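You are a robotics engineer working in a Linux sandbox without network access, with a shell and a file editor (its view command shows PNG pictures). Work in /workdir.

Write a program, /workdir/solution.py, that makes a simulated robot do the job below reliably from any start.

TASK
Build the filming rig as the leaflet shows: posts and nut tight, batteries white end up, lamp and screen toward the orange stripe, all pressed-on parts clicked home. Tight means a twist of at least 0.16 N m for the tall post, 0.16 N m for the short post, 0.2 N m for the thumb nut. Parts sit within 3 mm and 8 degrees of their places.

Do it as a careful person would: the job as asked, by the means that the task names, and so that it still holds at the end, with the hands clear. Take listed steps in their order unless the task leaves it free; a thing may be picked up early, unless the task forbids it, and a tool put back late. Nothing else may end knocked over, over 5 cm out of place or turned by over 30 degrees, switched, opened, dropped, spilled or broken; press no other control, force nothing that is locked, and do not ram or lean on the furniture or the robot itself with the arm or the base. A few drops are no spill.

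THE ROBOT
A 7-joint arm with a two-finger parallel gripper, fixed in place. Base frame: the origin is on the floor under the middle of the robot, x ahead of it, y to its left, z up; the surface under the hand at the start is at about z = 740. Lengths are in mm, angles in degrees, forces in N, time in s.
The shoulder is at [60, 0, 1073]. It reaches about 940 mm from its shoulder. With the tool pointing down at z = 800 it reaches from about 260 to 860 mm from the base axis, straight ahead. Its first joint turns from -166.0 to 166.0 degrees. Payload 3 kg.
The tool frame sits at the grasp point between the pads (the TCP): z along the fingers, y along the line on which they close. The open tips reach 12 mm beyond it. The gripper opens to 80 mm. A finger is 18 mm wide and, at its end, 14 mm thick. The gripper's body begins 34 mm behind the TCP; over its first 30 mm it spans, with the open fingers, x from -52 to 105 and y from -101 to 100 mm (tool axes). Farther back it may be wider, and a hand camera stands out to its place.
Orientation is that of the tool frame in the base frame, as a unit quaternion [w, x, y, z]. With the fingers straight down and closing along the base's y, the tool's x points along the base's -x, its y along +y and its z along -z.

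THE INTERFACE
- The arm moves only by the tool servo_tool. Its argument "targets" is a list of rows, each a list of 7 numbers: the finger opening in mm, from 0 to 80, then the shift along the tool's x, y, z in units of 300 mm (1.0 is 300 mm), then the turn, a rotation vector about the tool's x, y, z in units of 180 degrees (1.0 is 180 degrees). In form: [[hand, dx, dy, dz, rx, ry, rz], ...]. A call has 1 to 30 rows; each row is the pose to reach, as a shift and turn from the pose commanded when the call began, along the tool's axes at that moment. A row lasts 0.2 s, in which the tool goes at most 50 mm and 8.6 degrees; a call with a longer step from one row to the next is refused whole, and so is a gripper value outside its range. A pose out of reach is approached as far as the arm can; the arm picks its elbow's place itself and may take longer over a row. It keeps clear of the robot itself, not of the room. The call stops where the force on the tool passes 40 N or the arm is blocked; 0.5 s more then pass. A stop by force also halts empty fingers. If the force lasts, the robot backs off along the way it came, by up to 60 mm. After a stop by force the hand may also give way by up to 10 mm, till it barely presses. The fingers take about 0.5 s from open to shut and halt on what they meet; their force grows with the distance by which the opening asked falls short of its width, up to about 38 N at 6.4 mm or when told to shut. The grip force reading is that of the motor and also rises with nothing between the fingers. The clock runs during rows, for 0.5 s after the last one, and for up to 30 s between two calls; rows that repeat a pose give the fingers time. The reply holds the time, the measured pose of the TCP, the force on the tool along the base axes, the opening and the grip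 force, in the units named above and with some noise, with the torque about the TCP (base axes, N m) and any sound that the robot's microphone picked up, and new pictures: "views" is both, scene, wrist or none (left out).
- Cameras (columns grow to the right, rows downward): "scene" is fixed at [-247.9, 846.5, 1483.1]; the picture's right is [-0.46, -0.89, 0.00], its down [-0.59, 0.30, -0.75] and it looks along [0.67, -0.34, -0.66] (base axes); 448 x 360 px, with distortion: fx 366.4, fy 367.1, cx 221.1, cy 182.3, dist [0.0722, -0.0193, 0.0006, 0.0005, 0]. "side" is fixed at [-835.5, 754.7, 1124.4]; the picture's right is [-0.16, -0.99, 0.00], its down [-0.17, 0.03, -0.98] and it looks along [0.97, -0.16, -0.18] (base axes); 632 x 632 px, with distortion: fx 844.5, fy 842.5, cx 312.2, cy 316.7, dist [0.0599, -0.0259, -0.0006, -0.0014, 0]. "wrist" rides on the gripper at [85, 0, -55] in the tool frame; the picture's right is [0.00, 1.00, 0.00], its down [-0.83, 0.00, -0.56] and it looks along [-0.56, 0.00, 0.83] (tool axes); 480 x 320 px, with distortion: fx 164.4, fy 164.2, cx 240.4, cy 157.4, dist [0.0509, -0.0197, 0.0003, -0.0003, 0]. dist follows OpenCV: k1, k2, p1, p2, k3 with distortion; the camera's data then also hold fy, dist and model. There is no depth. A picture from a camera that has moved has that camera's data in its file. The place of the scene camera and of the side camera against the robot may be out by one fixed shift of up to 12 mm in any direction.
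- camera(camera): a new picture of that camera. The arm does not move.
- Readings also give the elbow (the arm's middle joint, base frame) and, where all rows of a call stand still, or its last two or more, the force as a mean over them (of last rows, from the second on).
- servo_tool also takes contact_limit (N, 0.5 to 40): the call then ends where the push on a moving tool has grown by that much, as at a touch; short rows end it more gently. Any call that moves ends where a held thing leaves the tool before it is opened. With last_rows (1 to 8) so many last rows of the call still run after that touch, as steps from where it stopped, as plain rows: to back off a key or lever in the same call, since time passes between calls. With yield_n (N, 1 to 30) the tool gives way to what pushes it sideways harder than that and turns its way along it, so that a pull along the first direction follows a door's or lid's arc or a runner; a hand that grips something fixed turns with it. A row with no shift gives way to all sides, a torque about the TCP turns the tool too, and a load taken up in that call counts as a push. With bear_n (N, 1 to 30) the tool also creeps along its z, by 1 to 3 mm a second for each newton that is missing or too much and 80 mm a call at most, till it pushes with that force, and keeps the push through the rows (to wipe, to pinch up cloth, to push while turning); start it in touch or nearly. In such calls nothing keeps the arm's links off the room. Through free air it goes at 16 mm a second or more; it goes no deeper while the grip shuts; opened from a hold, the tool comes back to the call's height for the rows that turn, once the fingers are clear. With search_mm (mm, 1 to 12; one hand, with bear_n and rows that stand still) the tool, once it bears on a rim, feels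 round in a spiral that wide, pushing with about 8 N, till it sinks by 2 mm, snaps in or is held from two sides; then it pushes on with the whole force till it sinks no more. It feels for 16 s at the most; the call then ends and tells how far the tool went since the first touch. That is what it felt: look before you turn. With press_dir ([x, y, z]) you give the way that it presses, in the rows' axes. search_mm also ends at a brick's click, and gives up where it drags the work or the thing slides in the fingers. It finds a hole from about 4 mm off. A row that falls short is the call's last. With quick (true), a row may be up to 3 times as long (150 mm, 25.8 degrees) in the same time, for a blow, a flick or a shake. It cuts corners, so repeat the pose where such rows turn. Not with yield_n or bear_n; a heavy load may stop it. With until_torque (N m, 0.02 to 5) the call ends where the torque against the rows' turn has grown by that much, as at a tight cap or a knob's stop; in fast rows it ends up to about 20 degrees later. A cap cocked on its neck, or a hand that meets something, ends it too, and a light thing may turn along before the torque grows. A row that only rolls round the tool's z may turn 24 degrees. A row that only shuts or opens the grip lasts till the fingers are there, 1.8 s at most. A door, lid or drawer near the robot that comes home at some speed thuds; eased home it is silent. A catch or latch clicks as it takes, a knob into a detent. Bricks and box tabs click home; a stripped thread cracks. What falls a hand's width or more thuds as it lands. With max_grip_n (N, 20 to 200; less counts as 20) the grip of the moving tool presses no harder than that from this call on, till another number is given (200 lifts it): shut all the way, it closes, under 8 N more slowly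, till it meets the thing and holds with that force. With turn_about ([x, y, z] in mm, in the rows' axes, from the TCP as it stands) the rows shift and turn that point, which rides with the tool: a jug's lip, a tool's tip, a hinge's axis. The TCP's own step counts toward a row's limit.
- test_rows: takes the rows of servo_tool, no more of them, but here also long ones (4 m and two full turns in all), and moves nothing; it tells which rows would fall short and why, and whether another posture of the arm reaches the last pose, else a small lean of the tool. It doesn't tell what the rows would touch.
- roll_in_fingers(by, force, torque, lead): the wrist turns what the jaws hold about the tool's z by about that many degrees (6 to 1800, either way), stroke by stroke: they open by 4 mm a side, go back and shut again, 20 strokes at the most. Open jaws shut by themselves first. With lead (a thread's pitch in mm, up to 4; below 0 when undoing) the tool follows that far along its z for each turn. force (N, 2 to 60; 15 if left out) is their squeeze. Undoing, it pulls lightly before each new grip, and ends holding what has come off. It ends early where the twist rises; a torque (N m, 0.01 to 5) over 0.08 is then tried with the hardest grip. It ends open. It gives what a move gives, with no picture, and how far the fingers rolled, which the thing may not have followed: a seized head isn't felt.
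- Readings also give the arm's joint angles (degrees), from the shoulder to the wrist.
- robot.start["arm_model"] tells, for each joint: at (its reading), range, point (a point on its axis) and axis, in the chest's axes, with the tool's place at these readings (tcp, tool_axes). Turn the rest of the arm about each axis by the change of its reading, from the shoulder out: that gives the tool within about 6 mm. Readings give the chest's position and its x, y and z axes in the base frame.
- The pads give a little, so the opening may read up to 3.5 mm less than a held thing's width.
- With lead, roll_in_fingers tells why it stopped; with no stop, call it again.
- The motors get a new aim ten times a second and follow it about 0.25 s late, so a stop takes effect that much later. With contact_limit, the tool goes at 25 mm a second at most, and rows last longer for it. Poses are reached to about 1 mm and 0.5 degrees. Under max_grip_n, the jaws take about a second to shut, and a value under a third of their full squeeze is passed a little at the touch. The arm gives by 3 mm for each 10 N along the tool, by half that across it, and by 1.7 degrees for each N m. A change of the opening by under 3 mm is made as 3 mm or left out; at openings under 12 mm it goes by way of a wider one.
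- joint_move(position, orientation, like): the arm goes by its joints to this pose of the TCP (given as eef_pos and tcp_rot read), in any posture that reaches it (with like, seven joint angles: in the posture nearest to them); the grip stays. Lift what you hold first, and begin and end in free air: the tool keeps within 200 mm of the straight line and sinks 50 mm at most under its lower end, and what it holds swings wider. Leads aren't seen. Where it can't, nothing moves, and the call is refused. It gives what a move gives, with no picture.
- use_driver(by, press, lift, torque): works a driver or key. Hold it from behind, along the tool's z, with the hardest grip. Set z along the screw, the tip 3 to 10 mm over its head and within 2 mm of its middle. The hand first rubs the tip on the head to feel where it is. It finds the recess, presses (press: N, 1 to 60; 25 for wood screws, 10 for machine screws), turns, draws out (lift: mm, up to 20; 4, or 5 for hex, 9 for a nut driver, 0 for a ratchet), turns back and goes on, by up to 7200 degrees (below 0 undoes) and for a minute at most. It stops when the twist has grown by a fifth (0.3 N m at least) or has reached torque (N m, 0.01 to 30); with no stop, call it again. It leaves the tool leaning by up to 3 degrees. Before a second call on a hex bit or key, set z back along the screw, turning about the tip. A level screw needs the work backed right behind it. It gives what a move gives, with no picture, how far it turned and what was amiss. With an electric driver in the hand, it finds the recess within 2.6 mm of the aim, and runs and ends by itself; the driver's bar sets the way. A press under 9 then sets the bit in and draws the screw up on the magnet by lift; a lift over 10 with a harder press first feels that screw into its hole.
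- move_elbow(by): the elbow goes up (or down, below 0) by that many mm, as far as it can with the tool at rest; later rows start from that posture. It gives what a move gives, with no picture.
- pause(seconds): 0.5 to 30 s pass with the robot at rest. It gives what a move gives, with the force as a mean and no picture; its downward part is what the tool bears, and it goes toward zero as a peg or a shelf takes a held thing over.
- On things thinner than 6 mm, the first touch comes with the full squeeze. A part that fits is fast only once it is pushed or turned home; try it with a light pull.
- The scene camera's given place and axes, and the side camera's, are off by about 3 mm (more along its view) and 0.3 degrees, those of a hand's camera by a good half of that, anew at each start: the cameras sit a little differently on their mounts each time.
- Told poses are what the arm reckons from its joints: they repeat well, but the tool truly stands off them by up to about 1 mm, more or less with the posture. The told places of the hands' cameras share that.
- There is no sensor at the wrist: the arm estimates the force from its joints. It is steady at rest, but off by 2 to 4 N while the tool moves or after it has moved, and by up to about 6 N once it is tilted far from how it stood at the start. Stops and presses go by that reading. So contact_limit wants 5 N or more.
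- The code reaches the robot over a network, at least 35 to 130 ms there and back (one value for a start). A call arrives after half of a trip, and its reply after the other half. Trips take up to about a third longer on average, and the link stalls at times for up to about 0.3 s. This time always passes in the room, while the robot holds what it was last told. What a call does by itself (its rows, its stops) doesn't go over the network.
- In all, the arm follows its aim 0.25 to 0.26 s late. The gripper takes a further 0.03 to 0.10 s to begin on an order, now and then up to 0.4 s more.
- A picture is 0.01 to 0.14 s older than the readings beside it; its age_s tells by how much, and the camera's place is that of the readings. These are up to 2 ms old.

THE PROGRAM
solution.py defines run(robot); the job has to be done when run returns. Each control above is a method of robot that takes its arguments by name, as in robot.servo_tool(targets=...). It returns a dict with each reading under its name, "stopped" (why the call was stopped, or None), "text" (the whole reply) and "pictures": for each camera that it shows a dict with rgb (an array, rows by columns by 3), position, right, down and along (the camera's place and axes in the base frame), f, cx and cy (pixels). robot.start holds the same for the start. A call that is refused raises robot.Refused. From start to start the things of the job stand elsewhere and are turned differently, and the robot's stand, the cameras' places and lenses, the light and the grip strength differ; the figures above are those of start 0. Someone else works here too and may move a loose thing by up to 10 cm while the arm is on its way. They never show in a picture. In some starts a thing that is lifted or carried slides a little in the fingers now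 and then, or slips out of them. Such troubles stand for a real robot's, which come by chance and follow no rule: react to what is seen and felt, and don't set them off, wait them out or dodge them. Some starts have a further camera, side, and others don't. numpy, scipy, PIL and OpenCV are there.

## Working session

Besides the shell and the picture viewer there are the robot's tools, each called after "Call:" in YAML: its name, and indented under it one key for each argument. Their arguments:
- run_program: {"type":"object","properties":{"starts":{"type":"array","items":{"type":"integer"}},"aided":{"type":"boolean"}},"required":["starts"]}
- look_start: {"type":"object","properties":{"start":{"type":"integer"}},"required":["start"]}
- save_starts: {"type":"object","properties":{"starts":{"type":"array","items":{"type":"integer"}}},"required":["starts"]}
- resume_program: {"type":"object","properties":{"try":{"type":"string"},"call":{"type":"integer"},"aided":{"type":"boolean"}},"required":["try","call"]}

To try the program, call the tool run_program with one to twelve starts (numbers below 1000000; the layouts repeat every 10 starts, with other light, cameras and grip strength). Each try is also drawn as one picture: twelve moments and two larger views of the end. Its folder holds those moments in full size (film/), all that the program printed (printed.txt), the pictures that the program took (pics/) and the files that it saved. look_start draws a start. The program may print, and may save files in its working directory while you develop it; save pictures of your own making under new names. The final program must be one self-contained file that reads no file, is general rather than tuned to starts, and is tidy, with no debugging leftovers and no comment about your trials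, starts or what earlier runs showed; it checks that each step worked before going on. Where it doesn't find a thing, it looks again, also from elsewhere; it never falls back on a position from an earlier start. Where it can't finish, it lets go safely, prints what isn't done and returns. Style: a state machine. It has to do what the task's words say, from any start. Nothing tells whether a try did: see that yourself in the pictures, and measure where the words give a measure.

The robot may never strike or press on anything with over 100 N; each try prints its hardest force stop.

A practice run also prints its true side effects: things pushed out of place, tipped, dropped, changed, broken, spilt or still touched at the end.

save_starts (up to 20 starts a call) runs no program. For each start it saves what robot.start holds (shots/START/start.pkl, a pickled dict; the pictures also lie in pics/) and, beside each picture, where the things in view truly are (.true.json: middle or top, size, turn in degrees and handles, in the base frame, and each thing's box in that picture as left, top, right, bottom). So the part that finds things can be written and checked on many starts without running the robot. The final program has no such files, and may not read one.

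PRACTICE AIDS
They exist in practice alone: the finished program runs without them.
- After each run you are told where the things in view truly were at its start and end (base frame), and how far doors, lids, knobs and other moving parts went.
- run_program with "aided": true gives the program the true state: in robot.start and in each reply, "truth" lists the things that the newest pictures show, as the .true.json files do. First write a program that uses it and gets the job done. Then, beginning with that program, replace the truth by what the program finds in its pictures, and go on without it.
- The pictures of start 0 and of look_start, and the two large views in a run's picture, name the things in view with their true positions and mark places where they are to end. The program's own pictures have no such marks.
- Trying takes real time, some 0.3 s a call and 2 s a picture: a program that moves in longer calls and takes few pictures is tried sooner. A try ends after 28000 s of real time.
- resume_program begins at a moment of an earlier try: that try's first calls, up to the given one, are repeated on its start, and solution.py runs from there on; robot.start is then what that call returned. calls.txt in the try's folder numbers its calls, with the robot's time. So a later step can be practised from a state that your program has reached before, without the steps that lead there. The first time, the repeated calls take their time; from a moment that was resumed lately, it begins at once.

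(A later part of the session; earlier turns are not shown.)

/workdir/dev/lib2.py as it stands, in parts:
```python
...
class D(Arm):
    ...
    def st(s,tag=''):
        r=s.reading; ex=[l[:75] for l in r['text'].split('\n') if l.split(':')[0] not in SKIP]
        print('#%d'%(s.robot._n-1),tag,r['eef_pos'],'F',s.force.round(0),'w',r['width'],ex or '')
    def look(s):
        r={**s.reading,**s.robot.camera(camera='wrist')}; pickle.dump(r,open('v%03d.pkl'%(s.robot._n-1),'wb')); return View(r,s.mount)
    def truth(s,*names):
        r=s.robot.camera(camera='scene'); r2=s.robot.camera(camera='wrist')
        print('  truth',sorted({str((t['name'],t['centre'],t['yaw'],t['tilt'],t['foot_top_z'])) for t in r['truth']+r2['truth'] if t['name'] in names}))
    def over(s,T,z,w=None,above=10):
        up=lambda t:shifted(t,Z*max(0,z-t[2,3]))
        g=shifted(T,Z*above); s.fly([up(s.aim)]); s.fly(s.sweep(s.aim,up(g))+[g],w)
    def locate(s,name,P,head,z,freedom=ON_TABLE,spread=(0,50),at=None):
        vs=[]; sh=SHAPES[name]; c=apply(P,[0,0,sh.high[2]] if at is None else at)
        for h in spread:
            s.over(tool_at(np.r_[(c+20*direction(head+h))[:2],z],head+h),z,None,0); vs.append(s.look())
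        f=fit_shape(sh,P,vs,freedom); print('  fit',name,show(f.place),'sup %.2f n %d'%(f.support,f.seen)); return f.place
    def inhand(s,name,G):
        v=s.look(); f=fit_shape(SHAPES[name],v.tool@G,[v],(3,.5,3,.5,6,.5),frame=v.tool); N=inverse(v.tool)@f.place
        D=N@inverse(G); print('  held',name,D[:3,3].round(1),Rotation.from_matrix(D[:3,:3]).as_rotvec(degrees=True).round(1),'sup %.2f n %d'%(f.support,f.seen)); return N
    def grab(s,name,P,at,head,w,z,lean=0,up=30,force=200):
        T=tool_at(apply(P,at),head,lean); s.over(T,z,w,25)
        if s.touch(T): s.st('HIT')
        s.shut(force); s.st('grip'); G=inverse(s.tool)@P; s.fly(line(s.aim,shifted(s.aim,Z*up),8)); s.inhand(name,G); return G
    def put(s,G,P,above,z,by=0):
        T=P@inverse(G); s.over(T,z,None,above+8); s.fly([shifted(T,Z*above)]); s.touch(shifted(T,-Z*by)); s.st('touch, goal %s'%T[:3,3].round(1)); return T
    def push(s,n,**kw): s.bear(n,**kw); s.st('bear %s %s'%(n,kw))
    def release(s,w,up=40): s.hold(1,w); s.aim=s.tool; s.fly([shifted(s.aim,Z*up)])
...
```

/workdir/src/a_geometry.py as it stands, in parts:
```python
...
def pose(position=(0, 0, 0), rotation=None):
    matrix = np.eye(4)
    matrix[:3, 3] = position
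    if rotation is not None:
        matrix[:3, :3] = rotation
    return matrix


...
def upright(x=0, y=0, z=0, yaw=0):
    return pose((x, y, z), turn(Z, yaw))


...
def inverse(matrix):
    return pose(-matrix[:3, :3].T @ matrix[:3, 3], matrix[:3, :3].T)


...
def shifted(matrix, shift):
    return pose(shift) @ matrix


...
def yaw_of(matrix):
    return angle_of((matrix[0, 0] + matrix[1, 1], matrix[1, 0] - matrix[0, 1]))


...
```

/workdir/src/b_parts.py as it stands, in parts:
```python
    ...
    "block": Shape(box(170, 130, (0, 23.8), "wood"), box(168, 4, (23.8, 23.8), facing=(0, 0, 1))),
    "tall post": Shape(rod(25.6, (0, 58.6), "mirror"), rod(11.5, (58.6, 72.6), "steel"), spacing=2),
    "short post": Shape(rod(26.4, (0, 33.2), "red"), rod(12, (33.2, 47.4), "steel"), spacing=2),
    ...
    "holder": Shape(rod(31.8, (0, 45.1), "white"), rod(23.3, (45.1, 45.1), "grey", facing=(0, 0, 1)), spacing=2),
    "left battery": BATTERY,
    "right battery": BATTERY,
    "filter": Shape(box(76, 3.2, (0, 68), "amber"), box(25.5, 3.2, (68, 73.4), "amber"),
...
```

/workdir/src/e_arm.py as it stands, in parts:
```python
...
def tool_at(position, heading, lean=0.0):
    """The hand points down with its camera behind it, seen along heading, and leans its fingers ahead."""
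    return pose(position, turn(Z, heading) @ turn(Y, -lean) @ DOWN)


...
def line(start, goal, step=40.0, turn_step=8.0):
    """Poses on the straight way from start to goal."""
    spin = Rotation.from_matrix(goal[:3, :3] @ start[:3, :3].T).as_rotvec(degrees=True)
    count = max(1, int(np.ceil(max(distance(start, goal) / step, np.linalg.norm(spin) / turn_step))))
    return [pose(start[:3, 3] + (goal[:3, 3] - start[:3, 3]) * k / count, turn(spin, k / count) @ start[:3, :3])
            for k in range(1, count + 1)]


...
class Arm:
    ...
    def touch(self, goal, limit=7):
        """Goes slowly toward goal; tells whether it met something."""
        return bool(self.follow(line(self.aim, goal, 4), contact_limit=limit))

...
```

View /workdir/pics/leaf.png

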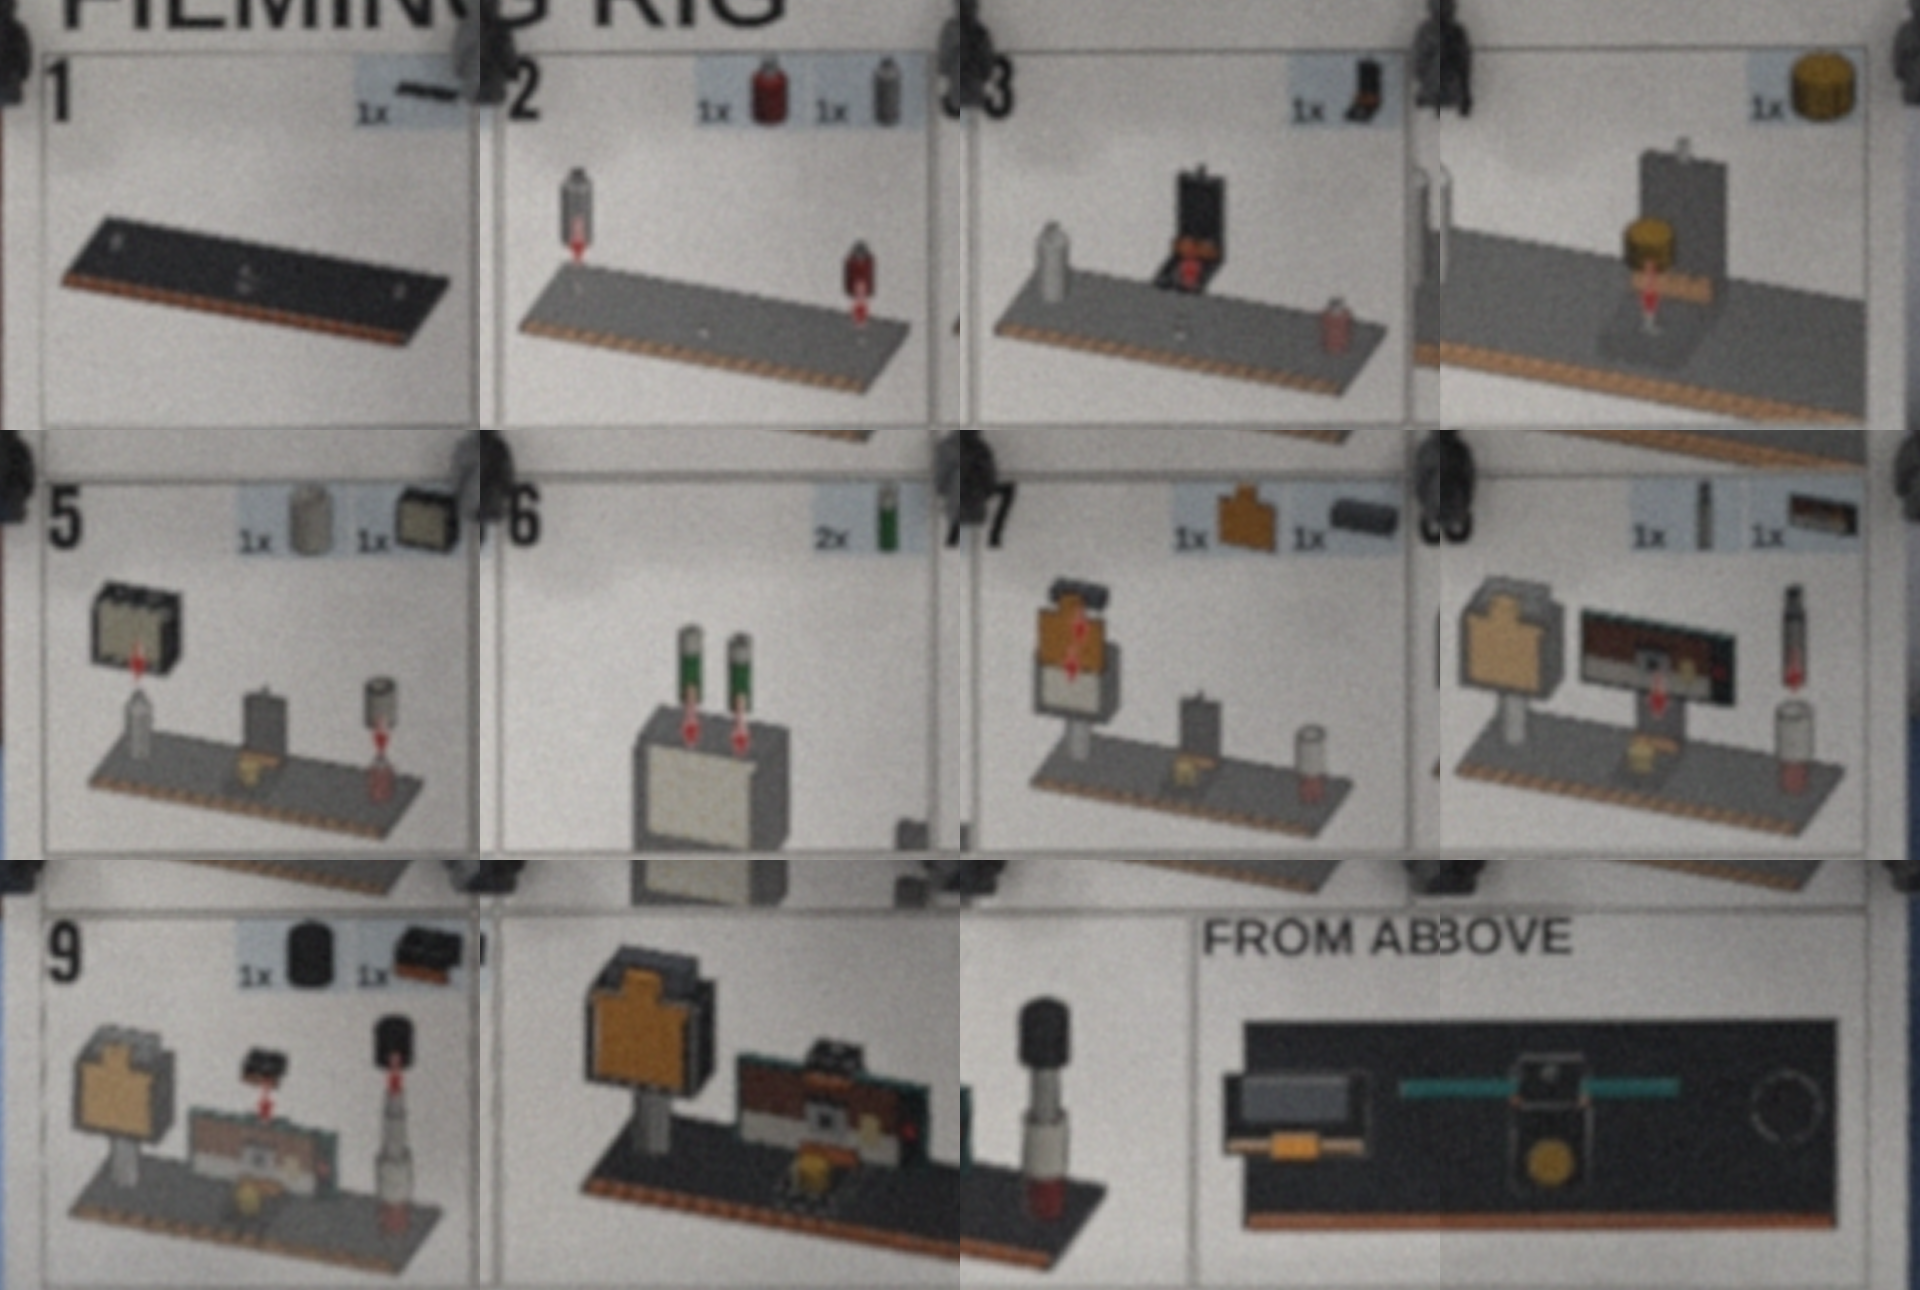

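View /workdir/runs/015_start7/film.png

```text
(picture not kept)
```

```bash
cd /workdir; cat > solution.py <<'E'
exec(open('/workdir/dev/lib2.py').read())
def run(robot):
    a=D(robot); a.fly([shifted(a.aim,Z*60)]); a.fly([shifted(a.aim,Z*100)])
    PL=upright(658,151,740.5,-90)
    L=a.locate('lamp',upright(675,383,740.5,-106),60,900)
    PL=a.locate('plate',PL,0,930,spread=(-30,30))
    P=a.locate('tall post',upright(668,286,751.7,0),70,900)
    G=a.grab('lamp',L,(0,4,55),yaw_of(L)+180,70,930)
    goal=upright(*P[:2,3],751.7+58.6,yaw_of(PL))@pose((0,-4,0))
    T=a.put(G,goal,22,930,0)
    a.push(10,search_mm=4); a.truth('video lamp','tall post','rig plate')
    a.push(20); a.truth('video lamp','tall post','rig plate')
    print(a.reading['text'])
E
```

```text
(no output)
```

Call:
resume_program:
  try: "015_start7"
  call: 388
  aided: true

```text
start 7: the program ran to its end; ended at 716 s after 36 calls; force stops 0; side effects: rig lamp is still touched; picture: runs/016_start7/film.png
truly, at the start (base frame, mm): rig plate middle [660.0, 150.0, 757.0], turned -90.0 degrees; phone cradle middle [604.0, 525.0, 788.0], turned -86.0 degrees; smartphone middle [804.0, -194.0, 781.0], turned -59.0 degrees; microphone middle [751.0, -285.0, 795.0], turned -59.0 degrees; lamp filter middle [763.0, -219.0, 790.0], turned -59.0 degrees; battery middle [694.0, -191.0, 770.0], turned -59.0 degrees; battery middle [720.0, -233.0, 770.0], turned -59.0 degrees; tall post middle [602.0, 363.0, 776.0], turned 99.0 degrees; short post middle [386.0, 18.0, 764.0], turned 84.0 degrees; thumb nut middle [475.0, 265.0, 749.0], turned 78.0 degrees; video lamp middle [675.0, 383.0, 777.0], turned -106.0 degrees; battery cover middle [497.0, 347.0, 749.0],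 turned -123.0 degrees; top clamp middle [542.0, 236.0, 751.0], turned -107.0 degrees; microphone holder middle [536.0, -109.0, 762.0], turned -85.0 degrees; windscreen middle [410.0, -151.0, 762.0], turned -70.0 degrees; parts block middle [763.0, -219.0, 752.0], turned -59.0 degrees
truly, at the end (base frame, mm): rig plate middle [658.0, 151.0, 757.0], turned -90.0 degrees; phone cradle middle [656.0, 151.0, 799.0], turned -91.0 degrees; smartphone middle [804.0, -194.0, 781.0], turned -59.0 degrees; microphone middle [751.0, -285.0, 795.0], turned -59.0 degrees; lamp filter middle [763.0, -219.0, 790.0], turned -59.0 degrees; battery middle [694.0, -191.0, 770.0], turned -59.0 degrees; battery middle [720.0, -233.0, 770.0], turned -59.0 degrees; tall post middle [668.0, 286.0, 788.0], turned 99.0 degrees; short post middle [668.0, 16.0, 775.0], turned 86.0 degrees; thumb nut middle [636.0, 151.0, 772.0], turned 95.0 degrees; video lamp middle [663.0, 286.0, 849.0], turned -90.0 degrees; battery cover middle [497.0, 347.0, 749.0], turned -123.0 degrees; top clamp middle [542.0, 236.0, 751.0], turned -107.0 degrees; microphone holder middle [536.0, -109.0, 762.0], turned -85.0 degrees; windscreen middle [410.0, -151.0, 762.0], turned -70.0 degrees; leaflet middle [859.0, 162.0, 873.0], turned -92.0 degrees
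  fit lamp [676.  383.5 740.5] yaw -105.6 tilt 0.0 sup 0.70 n 511
  fit plate [658.1 151.  740.5] yaw -89.8 tilt 0.0 sup 0.57 n 531
  fit tall post [668.4 285.9 751.7] yaw 0.0 tilt 0.0 sup 0.56 n 218
#24 grip [679.4, 382.8, 795.8] F [-1. -1.  1.] w 39.9 
  held lamp [ 0.1  0.6 -0.3] [0.2 0.2 0.1] sup 0.81 n 176
#30 touch, goal [667.9 286.1 865.6] [668.5, 286.5, 868.0] F [-2. -2.  5.] w 39.9 
#31 bear 10 {'search_mm': 4} [666.8, 285.0, 868.9] F [-2. -1.  7.] w 39.9 ['the tool went since the first touch: [-1.5, -1.5, 0.7]', 'stopped in row 5: it sank and bears again, or is held from two sides; the c']
  truth ["('rig plate', [658.0, 151.0, 757.0], -90.0, 0, [740.0, 774.0])", "('tall post', [668.0, 286.0, 788.0], 99.0, 0, [751.0, 824.0])", "('video lamp', [663.0, 285.0, 851.0], -90.0, 2, [812.0, 889.0])"]
#34 bear 20 {} [667.6, 285.8, 866.8] F [-3. -0. 14.] w 39.9 ['heard: snap']
  truth ["('rig plate', [658.0, 151.0, 757.0], -90.0, 0, [740.0, 774.0])", "('tall post', [668.0, 286.0, 788.0], 99.0, 0, [751.0, 824.0])", "('video lamp', [663.0, 286.0, 849.0], -90.0, 1, [811.0, 887.0])"]
time: 716.1
eef_pos: [667.6, 285.8, 866.8]
tcp_rot: [-0.011, 0.709, -0.705, -0.003]
contact_force: [-3.8, -0.3, 18.2]
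mean force: [-2.91, -0.48, 14.47]
moment: [-0.38, 0.24, 0.01]
width: 39.9
gripper_force: 33.9
joint angles: [29.3, 35.3, -4.7, 99.5, 4.9, 44.5, -68.3]
elbow: [280.9, 116.0, 1283.0]
joints allow a turn about the tool's z of: [210.0, -170.0]
chest position: [-0.3, -0.2, 1072.9]
chest axes: [[1.0, 0.0, 0.0005], [0.0, 1.0, 0.0002], [-0.0005, -0.0002, 1.0]]
heard: snap
```

```bash
cd /workdir; cat > solution.py <<'E'
exec(open('/workdir/dev/lib2.py').read())
def run(robot):
    a=D(robot); a.opening=0; a.release(70,60); a.truth('video lamp')
    H=a.locate('holder',upright(536,-109,740.5,0),-10,880)
    P=a.locate('short post',upright(668,16,751.7,0),10,900)
    G=a.grab('holder',H,(0,0,33),0,55,900)
    goal=upright(*P[:2,3],751.7+33.2,0)
    T=a.put(G,goal,22,900,0)
    a.push(10,search_mm=4); a.truth('microphone holder','short post')
    a.push(15); a.push(20); a.truth('microphone holder','short post')
    a.release(55,60)
    L=a.locate('lamp',upright(663.5,286,811,-90),20,980,freedom=(5,5,2,1,1,5),spread=(0,70))
    B=a.locate('block',upright(763,-219,740.5,-59),-20,930,spread=(0,40))
    P=a.locate('left battery',B@IN_BLOCK['left battery'],0,900,freedom=(3,3,0,0,0,0),spread=(0,40))
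    G=a.grab('left battery',P,(0,0,47),yaw_of(B),30,900,up=40)
    goal=L@upright(-16,8,75-20,0); goal=upright(*goal[:3,3],90)
    T=a.put(G,goal,26,970,14)
    a.truth('battery','video lamp'); a.look()
E
```

```text
(no output)
```

Call:
resume_program:
  try: "016_start7"
  call: 424
  aided: true

```text
start 7: the program ran to its end; ended at 801 s after 66 calls; force stops 0; side effects: rig cell0 is still touched; picture: runs/017_start7/film.png
truly, at the start (base frame, mm): rig plate middle [660.0, 150.0, 757.0], turned -90.0 degrees; phone cradle middle [604.0, 525.0, 788.0], turned -86.0 degrees; smartphone middle [804.0, -194.0, 781.0], turned -59.0 degrees; microphone middle [751.0, -285.0, 795.0], turned -59.0 degrees; lamp filter middle [763.0, -219.0, 790.0], turned -59.0 degrees; battery middle [694.0, -191.0, 770.0], turned -59.0 degrees; battery middle [720.0, -233.0, 770.0], turned -59.0 degrees; tall post middle [602.0, 363.0, 776.0], turned 99.0 degrees; short post middle [386.0, 18.0, 764.0], turned 84.0 degrees; thumb nut middle [475.0, 265.0, 749.0], turned 78.0 degrees; video lamp middle [675.0, 383.0, 777.0], turned -106.0 degrees; battery cover middle [497.0, 347.0, 749.0], turned -123.0 degrees; top clamp middle [542.0, 236.0, 751.0], turned -107.0 degrees; microphone holder middle [536.0, -109.0, 762.0], turned -85.0 degrees; windscreen middle [410.0, -151.0, 762.0], turned -70.0 degrees; parts block middle [763.0, -219.0, 752.0], turned -59.0 degrees
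truly, at the end (base frame, mm): rig plate middle [658.0, 151.0, 757.0], turned -90.0 degrees; phone cradle middle [656.0, 151.0, 799.0], turned -91.0 degrees; smartphone middle [805.0, -194.0, 781.0], turned -59.0 degrees; microphone middle [751.0, -285.0, 795.0], turned -59.0 degrees; lamp filter middle [764.0, -218.0, 790.0], turned -59.0 degrees; battery middle [673.0, 304.0, 911.0], turned 90.0 degrees; battery middle [720.0, -233.0, 770.0], turned -59.0 degrees; tall post middle [668.0, 286.0, 788.0], turned 99.0 degrees; short post middle [668.0, 16.0, 775.0], turned 86.0 degrees; thumb nut middle [636.0, 151.0, 772.0], turned 95.0 degrees; video lamp middle [664.0, 286.0, 849.0], turned -90.0 degrees; battery cover middle [497.0, 347.0, 749.0], turned -123.0 degrees; top clamp middle [542.0, 236.0, 751.0], turned -107.0 degrees; microphone holder middle [669.0, 16.0, 809.0], turned -85.0 degrees; windscreen middle [410.0, -151.0, 762.0], turned -70.0 degrees; leaflet middle [859.0, 162.0, 873.0], turned -92.0 degrees
  truth ["('video lamp', [664.0, 286.0, 849.0], -90.0, 0, [811.0, 886.0])"]
  fit holder [ 536.3 -109.   740.5] yaw 0.0 tilt 0.0 sup 0.97 n 213
  fit short post [669.4  16.1 751.7] yaw 0.0 tilt 0.0 sup 0.57 n 189
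#20 grip [536.5, -109.2, 772.8] F [-1. -1.  1.] w 31.5 
  held holder [ 0.2  0.4 -0.6] [-0.5 -0.1  0. ] sup 0.81 n 112
#26 touch, goal [669.7  15.9 817.2] [670.2, 15.2, 830.6] F [-2. -1.  1.] w 31.5 ['stopped in row 4: the force on the tool changed by as much as was asked; th']
#27 bear 10 {'search_mm': 4} [669.5, 15.1, 823.9] F [-3. -1.  7.] w 31.5 ['the tool went since the first touch: [-0.7, -0.1, -6.5]', 'stopped in row 5: it sank and bears again, or is held from two sides; the c']
  truth ["('microphone holder', [669.0, 16.0, 814.0], -85.0, 1, [791.0, 837.0])", "('short post', [668.0, 16.0, 775.0], 86.0, 0, [751.0, 799.0])"]
#30 bear 15 {} [670.1, 14.9, 822.6] F [-6. -1. 13.] w 31.5 
#31 bear 20 {} [669.9, 14.9, 819.0] F [-8.  1. 16.] w 31.5 ['heard: snap']
  truth ["('microphone holder', [669.0, 16.0, 809.0], -85.0, 1, [786.0, 832.0])", "('short post', [669.0, 16.0, 775.0], 86.0, 0, [751.0, 799.0])"]
  fit lamp [664.2 285.5 811.7] yaw -89.9 tilt 0.4 sup 0.72 n 615
  fit block [ 763.6 -218.8  740.5] yaw -58.8 tilt 0.0 sup 0.57 n 431
  fit left battery [ 694.2 -190.5  746.5] yaw -58.8 tilt 0.0 sup 0.69 n 147
#57 grip [693.9, -190.9, 794.1] F [-1.  0.  0.] w 12.9 
  held left battery [-0.6 -0.  -0.1] [-0.  -1.3 -0. ] sup 0.91 n 56
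#63 touch, goal [672.6 302.1 914.2] [673.3, 302.6, 934.6] F [-1. -1.  1.] w 12.9 ['stopped in row 4: the force on the tool changed by as much as was asked; th']
  truth ["('battery', [673.0, 304.0, 911.0], 90.0, 1, [886.0, 935.0])", "('battery', [720.0, -233.0, 770.0], -59.0, 0, [746.0, 795.0])", "('video lamp', [664.0, 286.0, 849.0], -90.0, 0, [811.0, 886.0])"]
```

```bash
cd /workdir; cat > solution.py <<'E'
exec(open('/workdir/dev/lib2.py').read())
def run(robot):
    a=D(robot); a.opening=0
    a.push(6,search_mm=4); a.truth('battery','video lamp'); a.look()
    L=upright(664.2,285.5,811.5,-90)
    a.release(30,40); a.truth('battery'); a.look()
    B=upright(763.8,-218.6,740.5,-58.8)
    P=a.locate('right battery',B@IN_BLOCK['right battery'],0,970,freedom=(3,3,0,0,0,0),spread=(0,))
    P=a.locate('right battery',P,0,900,freedom=(3,3,0,0,0,0),spread=(0,40))
    G=a.grab('right battery',P,(0,0,47),yaw_of(B)+52,26,900,up=40)
    goal=L@upright(16,8,75-20,0); goal=upright(*goal[:3,3],90-52)
    T=a.put(G,goal,26,980,14)
    a.truth('battery','video lamp'); a.look()
    a.push(6,search_mm=4); a.truth('battery','video lamp'); a.look()
    a.release(30,40); a.truth('battery','video lamp'); a.look()
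E
```

```text
(no output)
```

Call:
resume_program:
  try: "017_start7"
  call: 490
  aided: true

```text
start 7: the program ran to its end; ended at 860 s after 40 calls; force stops 0; side effects: none; picture: runs/018_start7/film.png
truly, at the start (base frame, mm): rig plate middle [660.0, 150.0, 757.0], turned -90.0 degrees; phone cradle middle [604.0, 525.0, 788.0], turned -86.0 degrees; smartphone middle [804.0, -194.0, 781.0], turned -59.0 degrees; microphone middle [751.0, -285.0, 795.0], turned -59.0 degrees; lamp filter middle [763.0, -219.0, 790.0], turned -59.0 degrees; battery middle [694.0, -191.0, 770.0], turned -59.0 degrees; battery middle [720.0, -233.0, 770.0], turned -59.0 degrees; tall post middle [602.0, 363.0, 776.0], turned 99.0 degrees; short post middle [386.0, 18.0, 764.0], turned 84.0 degrees; thumb nut middle [475.0, 265.0, 749.0], turned 78.0 degrees; video lamp middle [675.0, 383.0, 777.0], turned -106.0 degrees; battery cover middle [497.0, 347.0, 749.0], turned -123.0 degrees; top clamp middle [542.0, 236.0, 751.0], turned -107.0 degrees; microphone holder middle [536.0, -109.0, 762.0], turned -85.0 degrees; windscreen middle [410.0, -151.0, 762.0], turned -70.0 degrees; parts block middle [763.0, -219.0, 752.0], turned -59.0 degrees
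truly, at the end (base frame, mm): rig plate middle [658.0, 151.0, 757.0], turned -90.0 degrees; phone cradle middle [656.0, 151.0, 799.0], turned -91.0 degrees; smartphone middle [805.0, -194.0, 781.0], turned -59.0 degrees; microphone middle [751.0, -284.0, 795.0], turned -59.0 degrees; lamp filter middle [764.0, -218.0, 790.0], turned -59.0 degrees; battery middle [672.0, 302.0, 873.0], turned 89.0 degrees; battery middle [672.0, 270.0, 873.0], turned 42.0 degrees; tall post middle [668.0, 286.0, 788.0], turned 99.0 degrees; short post middle [668.0, 16.0, 775.0], turned 86.0 degrees; thumb nut middle [636.0, 151.0, 772.0], turned 95.0 degrees; video lamp middle [664.0, 286.0, 849.0], turned -90.0 degrees; battery cover middle [497.0, 347.0, 749.0], turned -123.0 degrees; top clamp middle [542.0, 236.0, 751.0], turned -107.0 degrees; microphone holder middle [669.0, 16.0, 809.0], turned -85.0 degrees; windscreen middle [410.0, -151.0, 762.0], turned -70.0 degrees; leaflet middle [859.0, 162.0, 873.0], turned -92.0 degrees
#1 bear 6 {'search_mm': 4} [672.6, 299.8, 898.7] F [-2. -1.  3.] w 12.9 ['the tool went since the first touch: [-0.4, -2.5, -35.6]', 'stopped in row 5: it sank and bears again, or is held from two sides; the c']
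  truth ["('battery', [672.0, 302.0, 875.0], 90.0, 1, [850.0, 900.0])", "('battery', [720.0, -233.0, 770.0], -59.0, 0, [746.0, 795.0])", "('video lamp', [664.0, 286.0, 849.0], -90.0, 0, [811.0, 886.0])"]
  truth ["('battery', [672.0, 302.0, 873.0], 89.0, 0, [848.0, 897.0])", "('battery', [720.0, -233.0, 770.0], -59.0, 0, [746.0, 795.0])"]
  fit right battery [ 722.5 -233.   746.5] yaw -58.8 tilt 0.0 sup 0.63 n 54
  fit right battery [ 720.2 -233.2  746.5] yaw -58.8 tilt 0.0 sup 0.67 n 147
#22 grip [719.4, -232.9, 793.2] F [-1. -1.  0.] w 12.9 
  held right battery [ 0.4  0.2 -0.4] [ 0.1 -1.1 -0. ] sup 0.77 n 58
#28 touch, goal [672.  268.7 913.2] [672.2, 268.6, 898.8] F [-1. -2.  2.] w 12.9 
  truth ["('battery', [672.0, 270.0, 876.0], 38.0, 1, [852.0, 901.0])", "('battery', [672.0, 302.0, 873.0], 89.0, 0, [848.0, 897.0])", "('video lamp', [664.0, 286.0, 849.0], -90.0, 0, [811.0, 886.0])"]
#32 bear 6 {'search_mm': 4} [671.9, 269.6, 898.8] F [-1. -1.  6.] w 12.9 ['the tool went since the first touch: [-0.4, 1.2, 0.0]']
  truth ["('battery', [671.0, 271.0, 876.0], 42.0, 0, [852.0, 901.0])", "('battery', [672.0, 271.0, 876.0], 42.0, 0, [852.0, 901.0])", "('battery', [672.0, 302.0, 873.0], 89.0, 0, [848.0, 897.0])", "('video lamp', [664.0, 286.0, 849.0], -90.0, 0, [811.0, 886.0])"]
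  truth ["('battery', [672.0, 270.0, 873.0], 42.0, 0, [848.0, 897.0])", "('battery', [672.0, 302.0, 873.0], 89.0, 0, [848.0, 897.0])", "('video lamp', [664.0, 286.0, 849.0], -90.0, 0, [811.0, 886.0])"]
```

```bash
cd /workdir; cat > solution.py <<'E'
exec(open('/workdir/dev/lib2.py').read())
def run(robot):
    a=D(robot)
    L=upright(664.2,285.5,811.5,-90)
    a.over(tool_at([664,286,960],0),960,80,0); a.look()
    a.over(tool_at([664,286,960],80),960,80,0); a.look()
    B=upright(763.8,-218.6,740.5,-58.8)
    P=a.locate('filter',B@IN_BLOCK['filter'],0,920,freedom=(3,3,0,1,0,1),spread=(0,60))
    G=a.grab('filter',P,(0,0,83),yaw_of(B)+90,45,960,up=40)
    goal=L@upright(0,-18.5,75,0)
    T=a.put(G,goal,6,1010,10)
    a.truth('lamp filter','video lamp'); a.look()
    a.push(6,search_mm=3); a.truth('lamp filter','video lamp'); a.look()
E
```

```text
(no output)
```

Call:
resume_program:
  try: "018_start7"
  call: 530
  aided: true

```text
start 7: the program ran to its end; ended at 914 s after 29 calls; force stops 0; side effects: rig filter is still touched; picture: runs/019_start7/film.png
truly, at the start (base frame, mm): rig plate middle [660.0, 150.0, 757.0], turned -90.0 degrees; phone cradle middle [604.0, 525.0, 788.0], turned -86.0 degrees; smartphone middle [804.0, -194.0, 781.0], turned -59.0 degrees; microphone middle [751.0, -285.0, 795.0], turned -59.0 degrees; lamp filter middle [763.0, -219.0, 790.0], turned -59.0 degrees; battery middle [694.0, -191.0, 770.0], turned -59.0 degrees; battery middle [720.0, -233.0, 770.0], turned -59.0 degrees; tall post middle [602.0, 363.0, 776.0], turned 99.0 degrees; short post middle [386.0, 18.0, 764.0], turned 84.0 degrees; thumb nut middle [475.0, 265.0, 749.0], turned 78.0 degrees; video lamp middle [675.0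, 383.0, 777.0], turned -106.0 degrees; battery cover middle [497.0, 347.0, 749.0], turned -123.0 degrees; top clamp middle [542.0, 236.0, 751.0], turned -107.0 degrees; microphone holder middle [536.0, -109.0, 762.0], turned -85.0 degrees; windscreen middle [410.0, -151.0, 762.0], turned -70.0 degrees; parts block middle [763.0, -219.0, 752.0], turned -59.0 degrees
truly, at the end (base frame, mm): rig plate middle [658.0, 151.0, 757.0], turned -90.0 degrees; phone cradle middle [656.0, 151.0, 799.0], turned -91.0 degrees; smartphone middle [805.0, -194.0, 781.0], turned -59.0 degrees; microphone middle [751.0, -284.0, 795.0], turned -59.0 degrees; lamp filter middle [646.0, 286.0, 862.0], turned -90.0 degrees; battery middle [672.0, 302.0, 873.0], turned 89.0 degrees; battery middle [672.0, 270.0, 873.0], turned 42.0 degrees; tall post middle [668.0, 286.0, 788.0], turned 99.0 degrees; short post middle [668.0, 16.0, 775.0], turned 86.0 degrees; thumb nut middle [636.0, 151.0, 772.0], turned 95.0 degrees; video lamp middle [664.0, 286.0, 849.0], turned -90.0 degrees; battery cover middle [497.0, 347.0, 749.0], turned -123.0 degrees; top clamp middle [542.0, 236.0, 751.0], turned -107.0 degrees; microphone holder middle [669.0, 16.0, 809.0], turned -85.0 degrees; windscreen middle [410.0, -151.0, 762.0], turned -70.0 degrees; leaflet middle [859.0, 162.0, 873.0], turned -92.0 degrees
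  fit filter [ 766.5 -216.5  746.5] yaw -58.8 tilt 2.8 sup 0.61 n 274
#16 grip [763.2, -218.5, 829.2] F [-2.  0.  1.] w 25.5 
  held filter [-1.2  0.6  0.2] [-0.2  2.5 -0.1] sup 0.88 n 116
#22 touch, goal [645.9 285.5 969.3] [645.5, 285.4, 961.5] F [-2. -0.  2.] w 25.5 
  truth ["('lamp filter', [643.0, 286.0, 922.0], -90.0, 3, [878.0, 967.0])", "('video lamp', [664.0, 286.0, 849.0], -90.0, 0, [811.0, 886.0])"]
#26 bear 6 {'search_mm': 3} [646.6, 285.1, 900.4] F [-1. -0.  4.] w 25.5 ['the tool went since the first touch: [1.1, 0.0, -60.7]', 'stopped in row 5: it sank and bears again, or is held from two sides; the c']
  truth ["('lamp filter', [646.0, 286.0, 862.0], -90.0, 0, [817.0, 906.0])", "('video lamp', [664.0, 286.0, 849.0], -90.0, 0, [811.0, 886.0])"]
```

```bash
cd /workdir; cat > solution.py <<'E'
exec(open('/workdir/dev/lib2.py').read())
def run(robot):
    a=D(robot); a.opening=0
    a.push(15); a.truth('lamp filter')
    a.release(45,50); a.truth('lamp filter')
    a.fly([tool_at(a.aim[:3,3],0)])
    L=upright(664.2,285.5,811.5,-90)
    P=a.locate('cover',upright(497,347,740.5,-123),0,860,spread=(0,60))
    G=a.grab('cover',P,(0,0,14),yaw_of(P)+90,78,960,up=40)
    goal=L@upright(0,8,75,0)
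    T=a.put(G,goal,18,960,0)
    a.truth('battery cover','video lamp'); a.look()
    a.push(8,search_mm=3); a.truth('battery cover','video lamp'); a.look()
    for f in (14,20,26):
        a.push(f); a.truth('battery cover','video lamp')
        if 'heard' in a.reading['text']: break
    a.release(78,40); a.truth('battery cover','video lamp'); a.look()
    B=upright(763.8,-218.6,740.5,-58.8)
    a.over(tool_at([600,0,980],0),980,80,0)
    P=a.locate('phone',B@IN_BLOCK['phone'],0,920,freedom=(5,3,0,0,0,1),spread=(-40,20))
    G=a.grab('phone',P,(0,0,62),yaw_of(B),30,920,up=40)
    C=upright(656,151,751.7,-91)
    C=a.locate('cradle',C,90,990,freedom=(3,3,0,0,0,3),spread=(0,)); 
    goal=C@upright(0,23.8,12.2,0); 
    T=goal@inverse(G); a.over(shifted(T,-Y*0+X*-3),960,None,30); a.look(); a.truth('smartphone','phone cradle')
E
```

```text
(no output)
```

Call:
resume_program:
  try: "019_start7"
  call: 559
  aided: true

```text
start 7: the program ran to its end; ended at 993 s after 65 calls; force stops 0; side effects: rig cradle is still touched; rig phone is still touched; picture: runs/020_start7/film.png
truly, at the start (base frame, mm): rig plate middle [660.0, 150.0, 757.0], turned -90.0 degrees; phone cradle middle [604.0, 525.0, 788.0], turned -86.0 degrees; smartphone middle [804.0, -194.0, 781.0], turned -59.0 degrees; microphone middle [751.0, -285.0, 795.0], turned -59.0 degrees; lamp filter middle [763.0, -219.0, 790.0], turned -59.0 degrees; battery middle [694.0, -191.0, 770.0], turned -59.0 degrees; battery middle [720.0, -233.0, 770.0], turned -59.0 degrees; tall post middle [602.0, 363.0, 776.0], turned 99.0 degrees; short post middle [386.0, 18.0, 764.0], turned 84.0 degrees; thumb nut middle [475.0, 265.0, 749.0], turned 78.0 degrees; video lamp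 middle [675.0, 383.0, 777.0], turned -106.0 degrees; battery cover middle [497.0, 347.0, 749.0], turned -123.0 degrees; top clamp middle [542.0, 236.0, 751.0], turned -107.0 degrees; microphone holder middle [536.0, -109.0, 762.0], turned -85.0 degrees; windscreen middle [410.0, -151.0, 762.0], turned -70.0 degrees; parts block middle [763.0, -219.0, 752.0], turned -59.0 degrees
truly, at the end (base frame, mm): rig plate middle [658.0, 151.0, 757.0], turned -90.0 degrees; phone cradle middle [656.0, 151.0, 799.0], turned -91.0 degrees; smartphone middle [677.0, 151.0, 831.0], turned -90.0 degrees; microphone middle [751.0, -284.0, 795.0], turned -59.0 degrees; lamp filter middle [646.0, 287.0, 861.0], turned -90.0 degrees; battery middle [672.0, 302.0, 873.0], turned 89.0 degrees; battery middle [671.0, 271.0, 873.0], turned 42.0 degrees; tall post middle [668.0, 286.0, 788.0], turned 99.0 degrees; short post middle [668.0, 16.0, 775.0], turned 86.0 degrees; thumb nut middle [636.0, 151.0, 772.0], turned 95.0 degrees; video lamp middle [664.0, 286.0, 849.0], turned -90.0 degrees; battery cover middle [672.0, 286.0, 896.0], turned -90.0 degrees; top clamp middle [542.0, 236.0, 751.0], turned -107.0 degrees; microphone holder middle [669.0, 16.0, 809.0], turned -85.0 degrees; windscreen middle [410.0, -151.0, 762.0], turned -70.0 degrees; leaflet middle [859.0, 162.0, 873.0], turned -92.0 degrees
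#1 bear 15 {} [646.9, 285.7, 900.2] F [-5. -1. 13.] w 25.5 
  truth ["('lamp filter', [646.0, 287.0, 861.0], -90.0, 0, [817.0, 905.0])"]
  truth ["('lamp filter', [646.0, 287.0, 861.0], -90.0, 0, [817.0, 905.0])"]
  fit cover [498.2 347.6 740.5] yaw -123.3 tilt 0.0 sup 0.78 n 221
#18 grip [498.5, 347.4, 754.6] F [-0. -1. -0.] w 59.3 
  held cover [ 0.7  0.7 -1.1] [ 0.1 -3.  -0. ] sup 0.69 n 108
#24 touch, goal [672.5 285.5 900.6] [672.7, 285.6, 902.4] F [-1. -2.  2.] w 59.3 ['stopped in row 5: the force on the tool changed by as much as was asked; th']
  truth ["('battery cover', [672.0, 286.0, 897.0], -90.0, 0, [888.0, 906.0])", "('video lamp', [664.0, 286.0, 849.0], -90.0, 0, [811.0, 886.0])"]
#28 bear 8 {'search_mm': 3} [671.5, 284.6, 902.3] F [-2. -1.  8.] w 59.3 ['the tool went since the first touch: [-1.3, -1.0, 0.2]', 'stopped in row 5: it sank and bears again, or is held from two sides; the c']
  truth ["('battery cover', [671.0, 285.0, 897.0], -90.0, 0, [888.0, 907.0])", "('video lamp', [664.0, 286.0, 849.0], -90.0, 0, [811.0, 886.0])"]
#32 bear 14 {} [672.1, 284.9, 901.9] F [-1.  1. 12.] w 59.3 
  truth ["('battery cover', [672.0, 286.0, 897.0], -90.0, 1, [887.0, 906.0])", "('video lamp', [664.0, 286.0, 849.0], -90.0, 0, [811.0, 886.0])"]
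#35 bear 20 {} [672.2, 285.1, 900.9] F [-4.  1. 19.] w 59.3 ['heard: snap']
  truth ["('battery cover', [672.0, 286.0, 896.0], -90.0, 1, [886.0, 905.0])", "('video lamp', [664.0, 286.0, 849.0], -90.0, 0, [811.0, 886.0])"]
  truth ["('battery cover', [672.0, 286.0, 896.0], -90.0, 0, [887.0, 905.0])", "('video lamp', [664.0, 286.0, 849.0], -90.0, 0, [811.0, 886.0])"]
  fit phone [ 804.4 -193.8  746.5] yaw -59.0 tilt 0.0 sup 0.56 n 477
#54 grip [804.4, -194.0, 808.9] F [-1. -0.  2.] w 8.0 
  held phone [-1.2  0.5 -0.3] [ 0.4 -0.6  0.1] sup 0.79 n 86
  fit cradle [656.2 151.3 751.7] yaw -90.8 tilt 0.0 sup 0.35 n 227
  truth ["('phone cradle', [656.0, 151.0, 799.0], -91.0, 0, [751.0, 846.0])", "('smartphone', [677.0, 151.0, 831.0], -90.0, 0, [796.0, 867.0])"]
```

```bash
cd /workdir; sed -n 594,615p runs/020_start7/calls.txt; cat > solution.py <<'E'
exec(open('/workdir/dev/lib2.py').read())
def run(robot):
    a=D(robot)
    B=upright(763.8,-218.6,740.5,-58.8)
    a.over(tool_at([600,0,980],0),980,80,0)
    P=upright(804.4,-193.8,746.5,-59)
    G=a.grab('phone',P,(-36,0,60),yaw_of(B)+180,30,920,up=40)
    a.truth('smartphone')
    C=upright(656.2,151.3,751.7,-90.8)
    goal=C@upright(0,23.8,12.2,0); 
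    T=goal@inverse(G); a.over(T,990,None,100); G=a.inhand('phone',G); a.truth('smartphone')
    T=goal@inverse(G)
    a.fly([shifted(T,Z*90-X*4)]); a.fly(line(a.aim,shifted(T,Z*25-X*4),10)); a.st(); a.fly([shifted(T,Z*16)]); a.st(); a.look()
    a.touch(shifted(T,-Z*3)); a.st(str(T[:3,3])); a.truth('smartphone','phone cradle')
    a.push(8); a.truth('smartphone','phone cradle')
    a.release(24,50); a.truth('smartphone','phone cradle'); a.look()
E
```

```text
594 954.5 s servo_tool
595 954.6 s camera
596 954.7 s camera
597 956.5 s servo_tool
598 957.5 s servo_tool
599 957.5 s camera
600 957.6 s camera
601 957.7 s camera
602 958.7 s servo_tool
603 961.5 s servo_tool
604 962.5 s servo_tool
605 965.3 s servo_tool
606 965.3 s camera
607 966.3 s servo_tool
608 969.1 s servo_tool
609 969.1 s camera
610 970.2 s servo_tool
611 973.5 s servo_tool
612 975.5 s servo_tool
613 976.5 s servo_tool
614 978.3 s servo_tool
615 978.3 s camera
```

Call:
resume_program:
  try: "020_start7"
  call: 601
  aided: true

```text
start 7: the program ran to its end; ended at 989 s after 30 calls; force stops 0; side effects: none; picture: runs/021_start7/film.png
truly, at the start (base frame, mm): rig plate middle [660.0, 150.0, 757.0], turned -90.0 degrees; phone cradle middle [604.0, 525.0, 788.0], turned -86.0 degrees; smartphone middle [804.0, -194.0, 781.0], turned -59.0 degrees; microphone middle [751.0, -285.0, 795.0], turned -59.0 degrees; lamp filter middle [763.0, -219.0, 790.0], turned -59.0 degrees; battery middle [694.0, -191.0, 770.0], turned -59.0 degrees; battery middle [720.0, -233.0, 770.0], turned -59.0 degrees; tall post middle [602.0, 363.0, 776.0], turned 99.0 degrees; short post middle [386.0, 18.0, 764.0], turned 84.0 degrees; thumb nut middle [475.0, 265.0, 749.0], turned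 78.0 degrees; video lamp middle [675.0, 383.0, 777.0], turned -106.0 degrees; battery cover middle [497.0, 347.0, 749.0], turned -123.0 degrees; top clamp middle [542.0, 236.0, 751.0], turned -107.0 degrees; microphone holder middle [536.0, -109.0, 762.0], turned -85.0 degrees; windscreen middle [410.0, -151.0, 762.0], turned -70.0 degrees; parts block middle [763.0, -219.0, 752.0], turned -59.0 degrees
truly, at the end (base frame, mm): rig plate middle [658.0, 151.0, 757.0], turned -90.0 degrees; phone cradle middle [656.0, 151.0, 799.0], turned -91.0 degrees; smartphone middle [680.0, 151.0, 798.0], turned -91.0 degrees; microphone middle [751.0, -284.0, 795.0], turned -59.0 degrees; lamp filter middle [646.0, 287.0, 861.0], turned -90.0 degrees; battery middle [672.0, 302.0, 873.0], turned 89.0 degrees; tall post middle [668.0, 286.0, 788.0], turned 99.0 degrees; short post middle [668.0, 16.0, 775.0], turned 86.0 degrees; thumb nut middle [636.0, 151.0, 772.0], turned 95.0 degrees; video lamp middle [664.0, 286.0, 849.0], turned -90.0 degrees; battery cover middle [672.0, 286.0, 896.0], turned -90.0 degrees; top clamp middle [542.0, 236.0, 751.0], turned -107.0 degrees; microphone holder middle [669.0, 16.0, 809.0], turned -85.0 degrees; windscreen middle [410.0, -151.0, 762.0], turned -70.0 degrees; leaflet middle [859.0, 162.0, 873.0], turned -92.0 degrees; parts block middle [764.0, -218.0, 752.0], turned -59.0 degrees
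#6 grip [785.9, -163.1, 806.6] F [0. 0. 1.] w 8.0 
  held phone [ 0.1 -0.3 -0.2] [-0.1 -2.7  0.1] sup 0.84 n 68
  truth ["('smartphone', [805.0, -193.0, 821.0], -59.0, 0, [785.0, 857.0])"]
  held phone [-0.4  0.5  0.2] [ 0.1  0.3 -0.2] sup 0.84 n 72
  truth ["('smartphone', [680.0, 152.0, 898.0], -90.0, 0, [863.0, 934.0])"]
#17  [677.0, 186.4, 849.0] F [-2. -1. -2.] w 8.0 
#18  [680.5, 186.2, 839.5] F [-1. -0. -2.] w 8.0 
#20 [680.92789425 186.43859165 824.21411092] [680.6, 186.4, 823.5] F [-2. -2.  3.] w 8.0 
  truth ["('phone cradle', [656.0, 151.0, 799.0], -91.0, 0, [751.0, 846.0])", "('smartphone', [680.0, 151.0, 798.0], -91.0, 0, [763.0, 834.0])"]
#23 bear 8 {} [680.7, 186.5, 823.4] F [-3. -3.  6.] w 8.0 
  truth ["('phone cradle', [656.0, 151.0, 799.0], -91.0, 0, [751.0, 846.0])", "('smartphone', [680.0, 151.0, 798.0], -91.0, 0, [763.0, 834.0])"]
  truth ["('phone cradle', [656.0, 151.0, 799.0], -91.0, 0, [751.0, 846.0])", "('smartphone', [680.0, 151.0, 798.0], -91.0, 0, [763.0, 834.0])"]
```

```bash
cd /workdir; cat > solution.py <<'E'
exec(open('/workdir/dev/lib2.py').read())
def press(a,name):
    a.push(8,search_mm=3); a.truth(name)
    for f in (14,20,26):
        if 'heard' in a.reading['text']: break
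        a.push(f); a.truth(name)
def run(robot):
    a=D(robot)
    B=upright(763.8,-218.6,740.5,-58.8)
    a.over(tool_at([600,0,980],0),980,80,0)
    H=a.locate('holder',upright(669,16,786,0),0,930,freedom=(3,3,1,0,0,0))
    P=a.locate('microphone',B@IN_BLOCK['microphone'],-10,930,freedom=(3,3,0,0,0,0),spread=(0,40))
    G=a.grab('microphone',P,(0,0,86),0,40,960,up=40)
    goal=upright(*H[:2,3],831,yaw_of(P))
    T=a.put(G,goal,6,960,30); a.truth('microphone','microphone holder')
    press(a,'microphone'); a.release(40,40); a.truth('microphone','microphone holder')
    M=a.locate('microphone',upright(*H[:2,3],a.aim[2,3]-40-86,0),0,970,freedom=(3,3,3,0,0,0))
    P=a.locate('windscreen',upright(410,-151,740.5,0),-20,880)
    G=a.grab('windscreen',P,(0,0,30),0,60,970,up=40,force=20)
    goal=M@upright(0,0,98,0)
    T=a.put(G,goal,6,980,35); a.truth('microphone','windscreen')
    press(a,'windscreen'); a.release(60,40); a.truth('microphone','windscreen')
    P=a.locate('clamp',upright(542,236,740.5,-107),0,880)
    G=a.grab('clamp',P,(0,0,20),yaw_of(P)+90,55,960,up=40)
    C=upright(656.2,151.3,751.7,-90.8)
    goal=C@upright(0,27.1,75.5,0)
    T=a.put(G,goal,24,960,0); a.truth('top clamp','phone cradle')
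    press(a,'top clamp'); a.release(55,40); a.truth('top clamp','phone cradle','smartphone')
    a.over(tool_at([620,150,960],0),960,80,0); a.look()
    a.over(tool_at([580,150,900],0,30),900,80,0); a.look()
E
```

```text
(no output)
```

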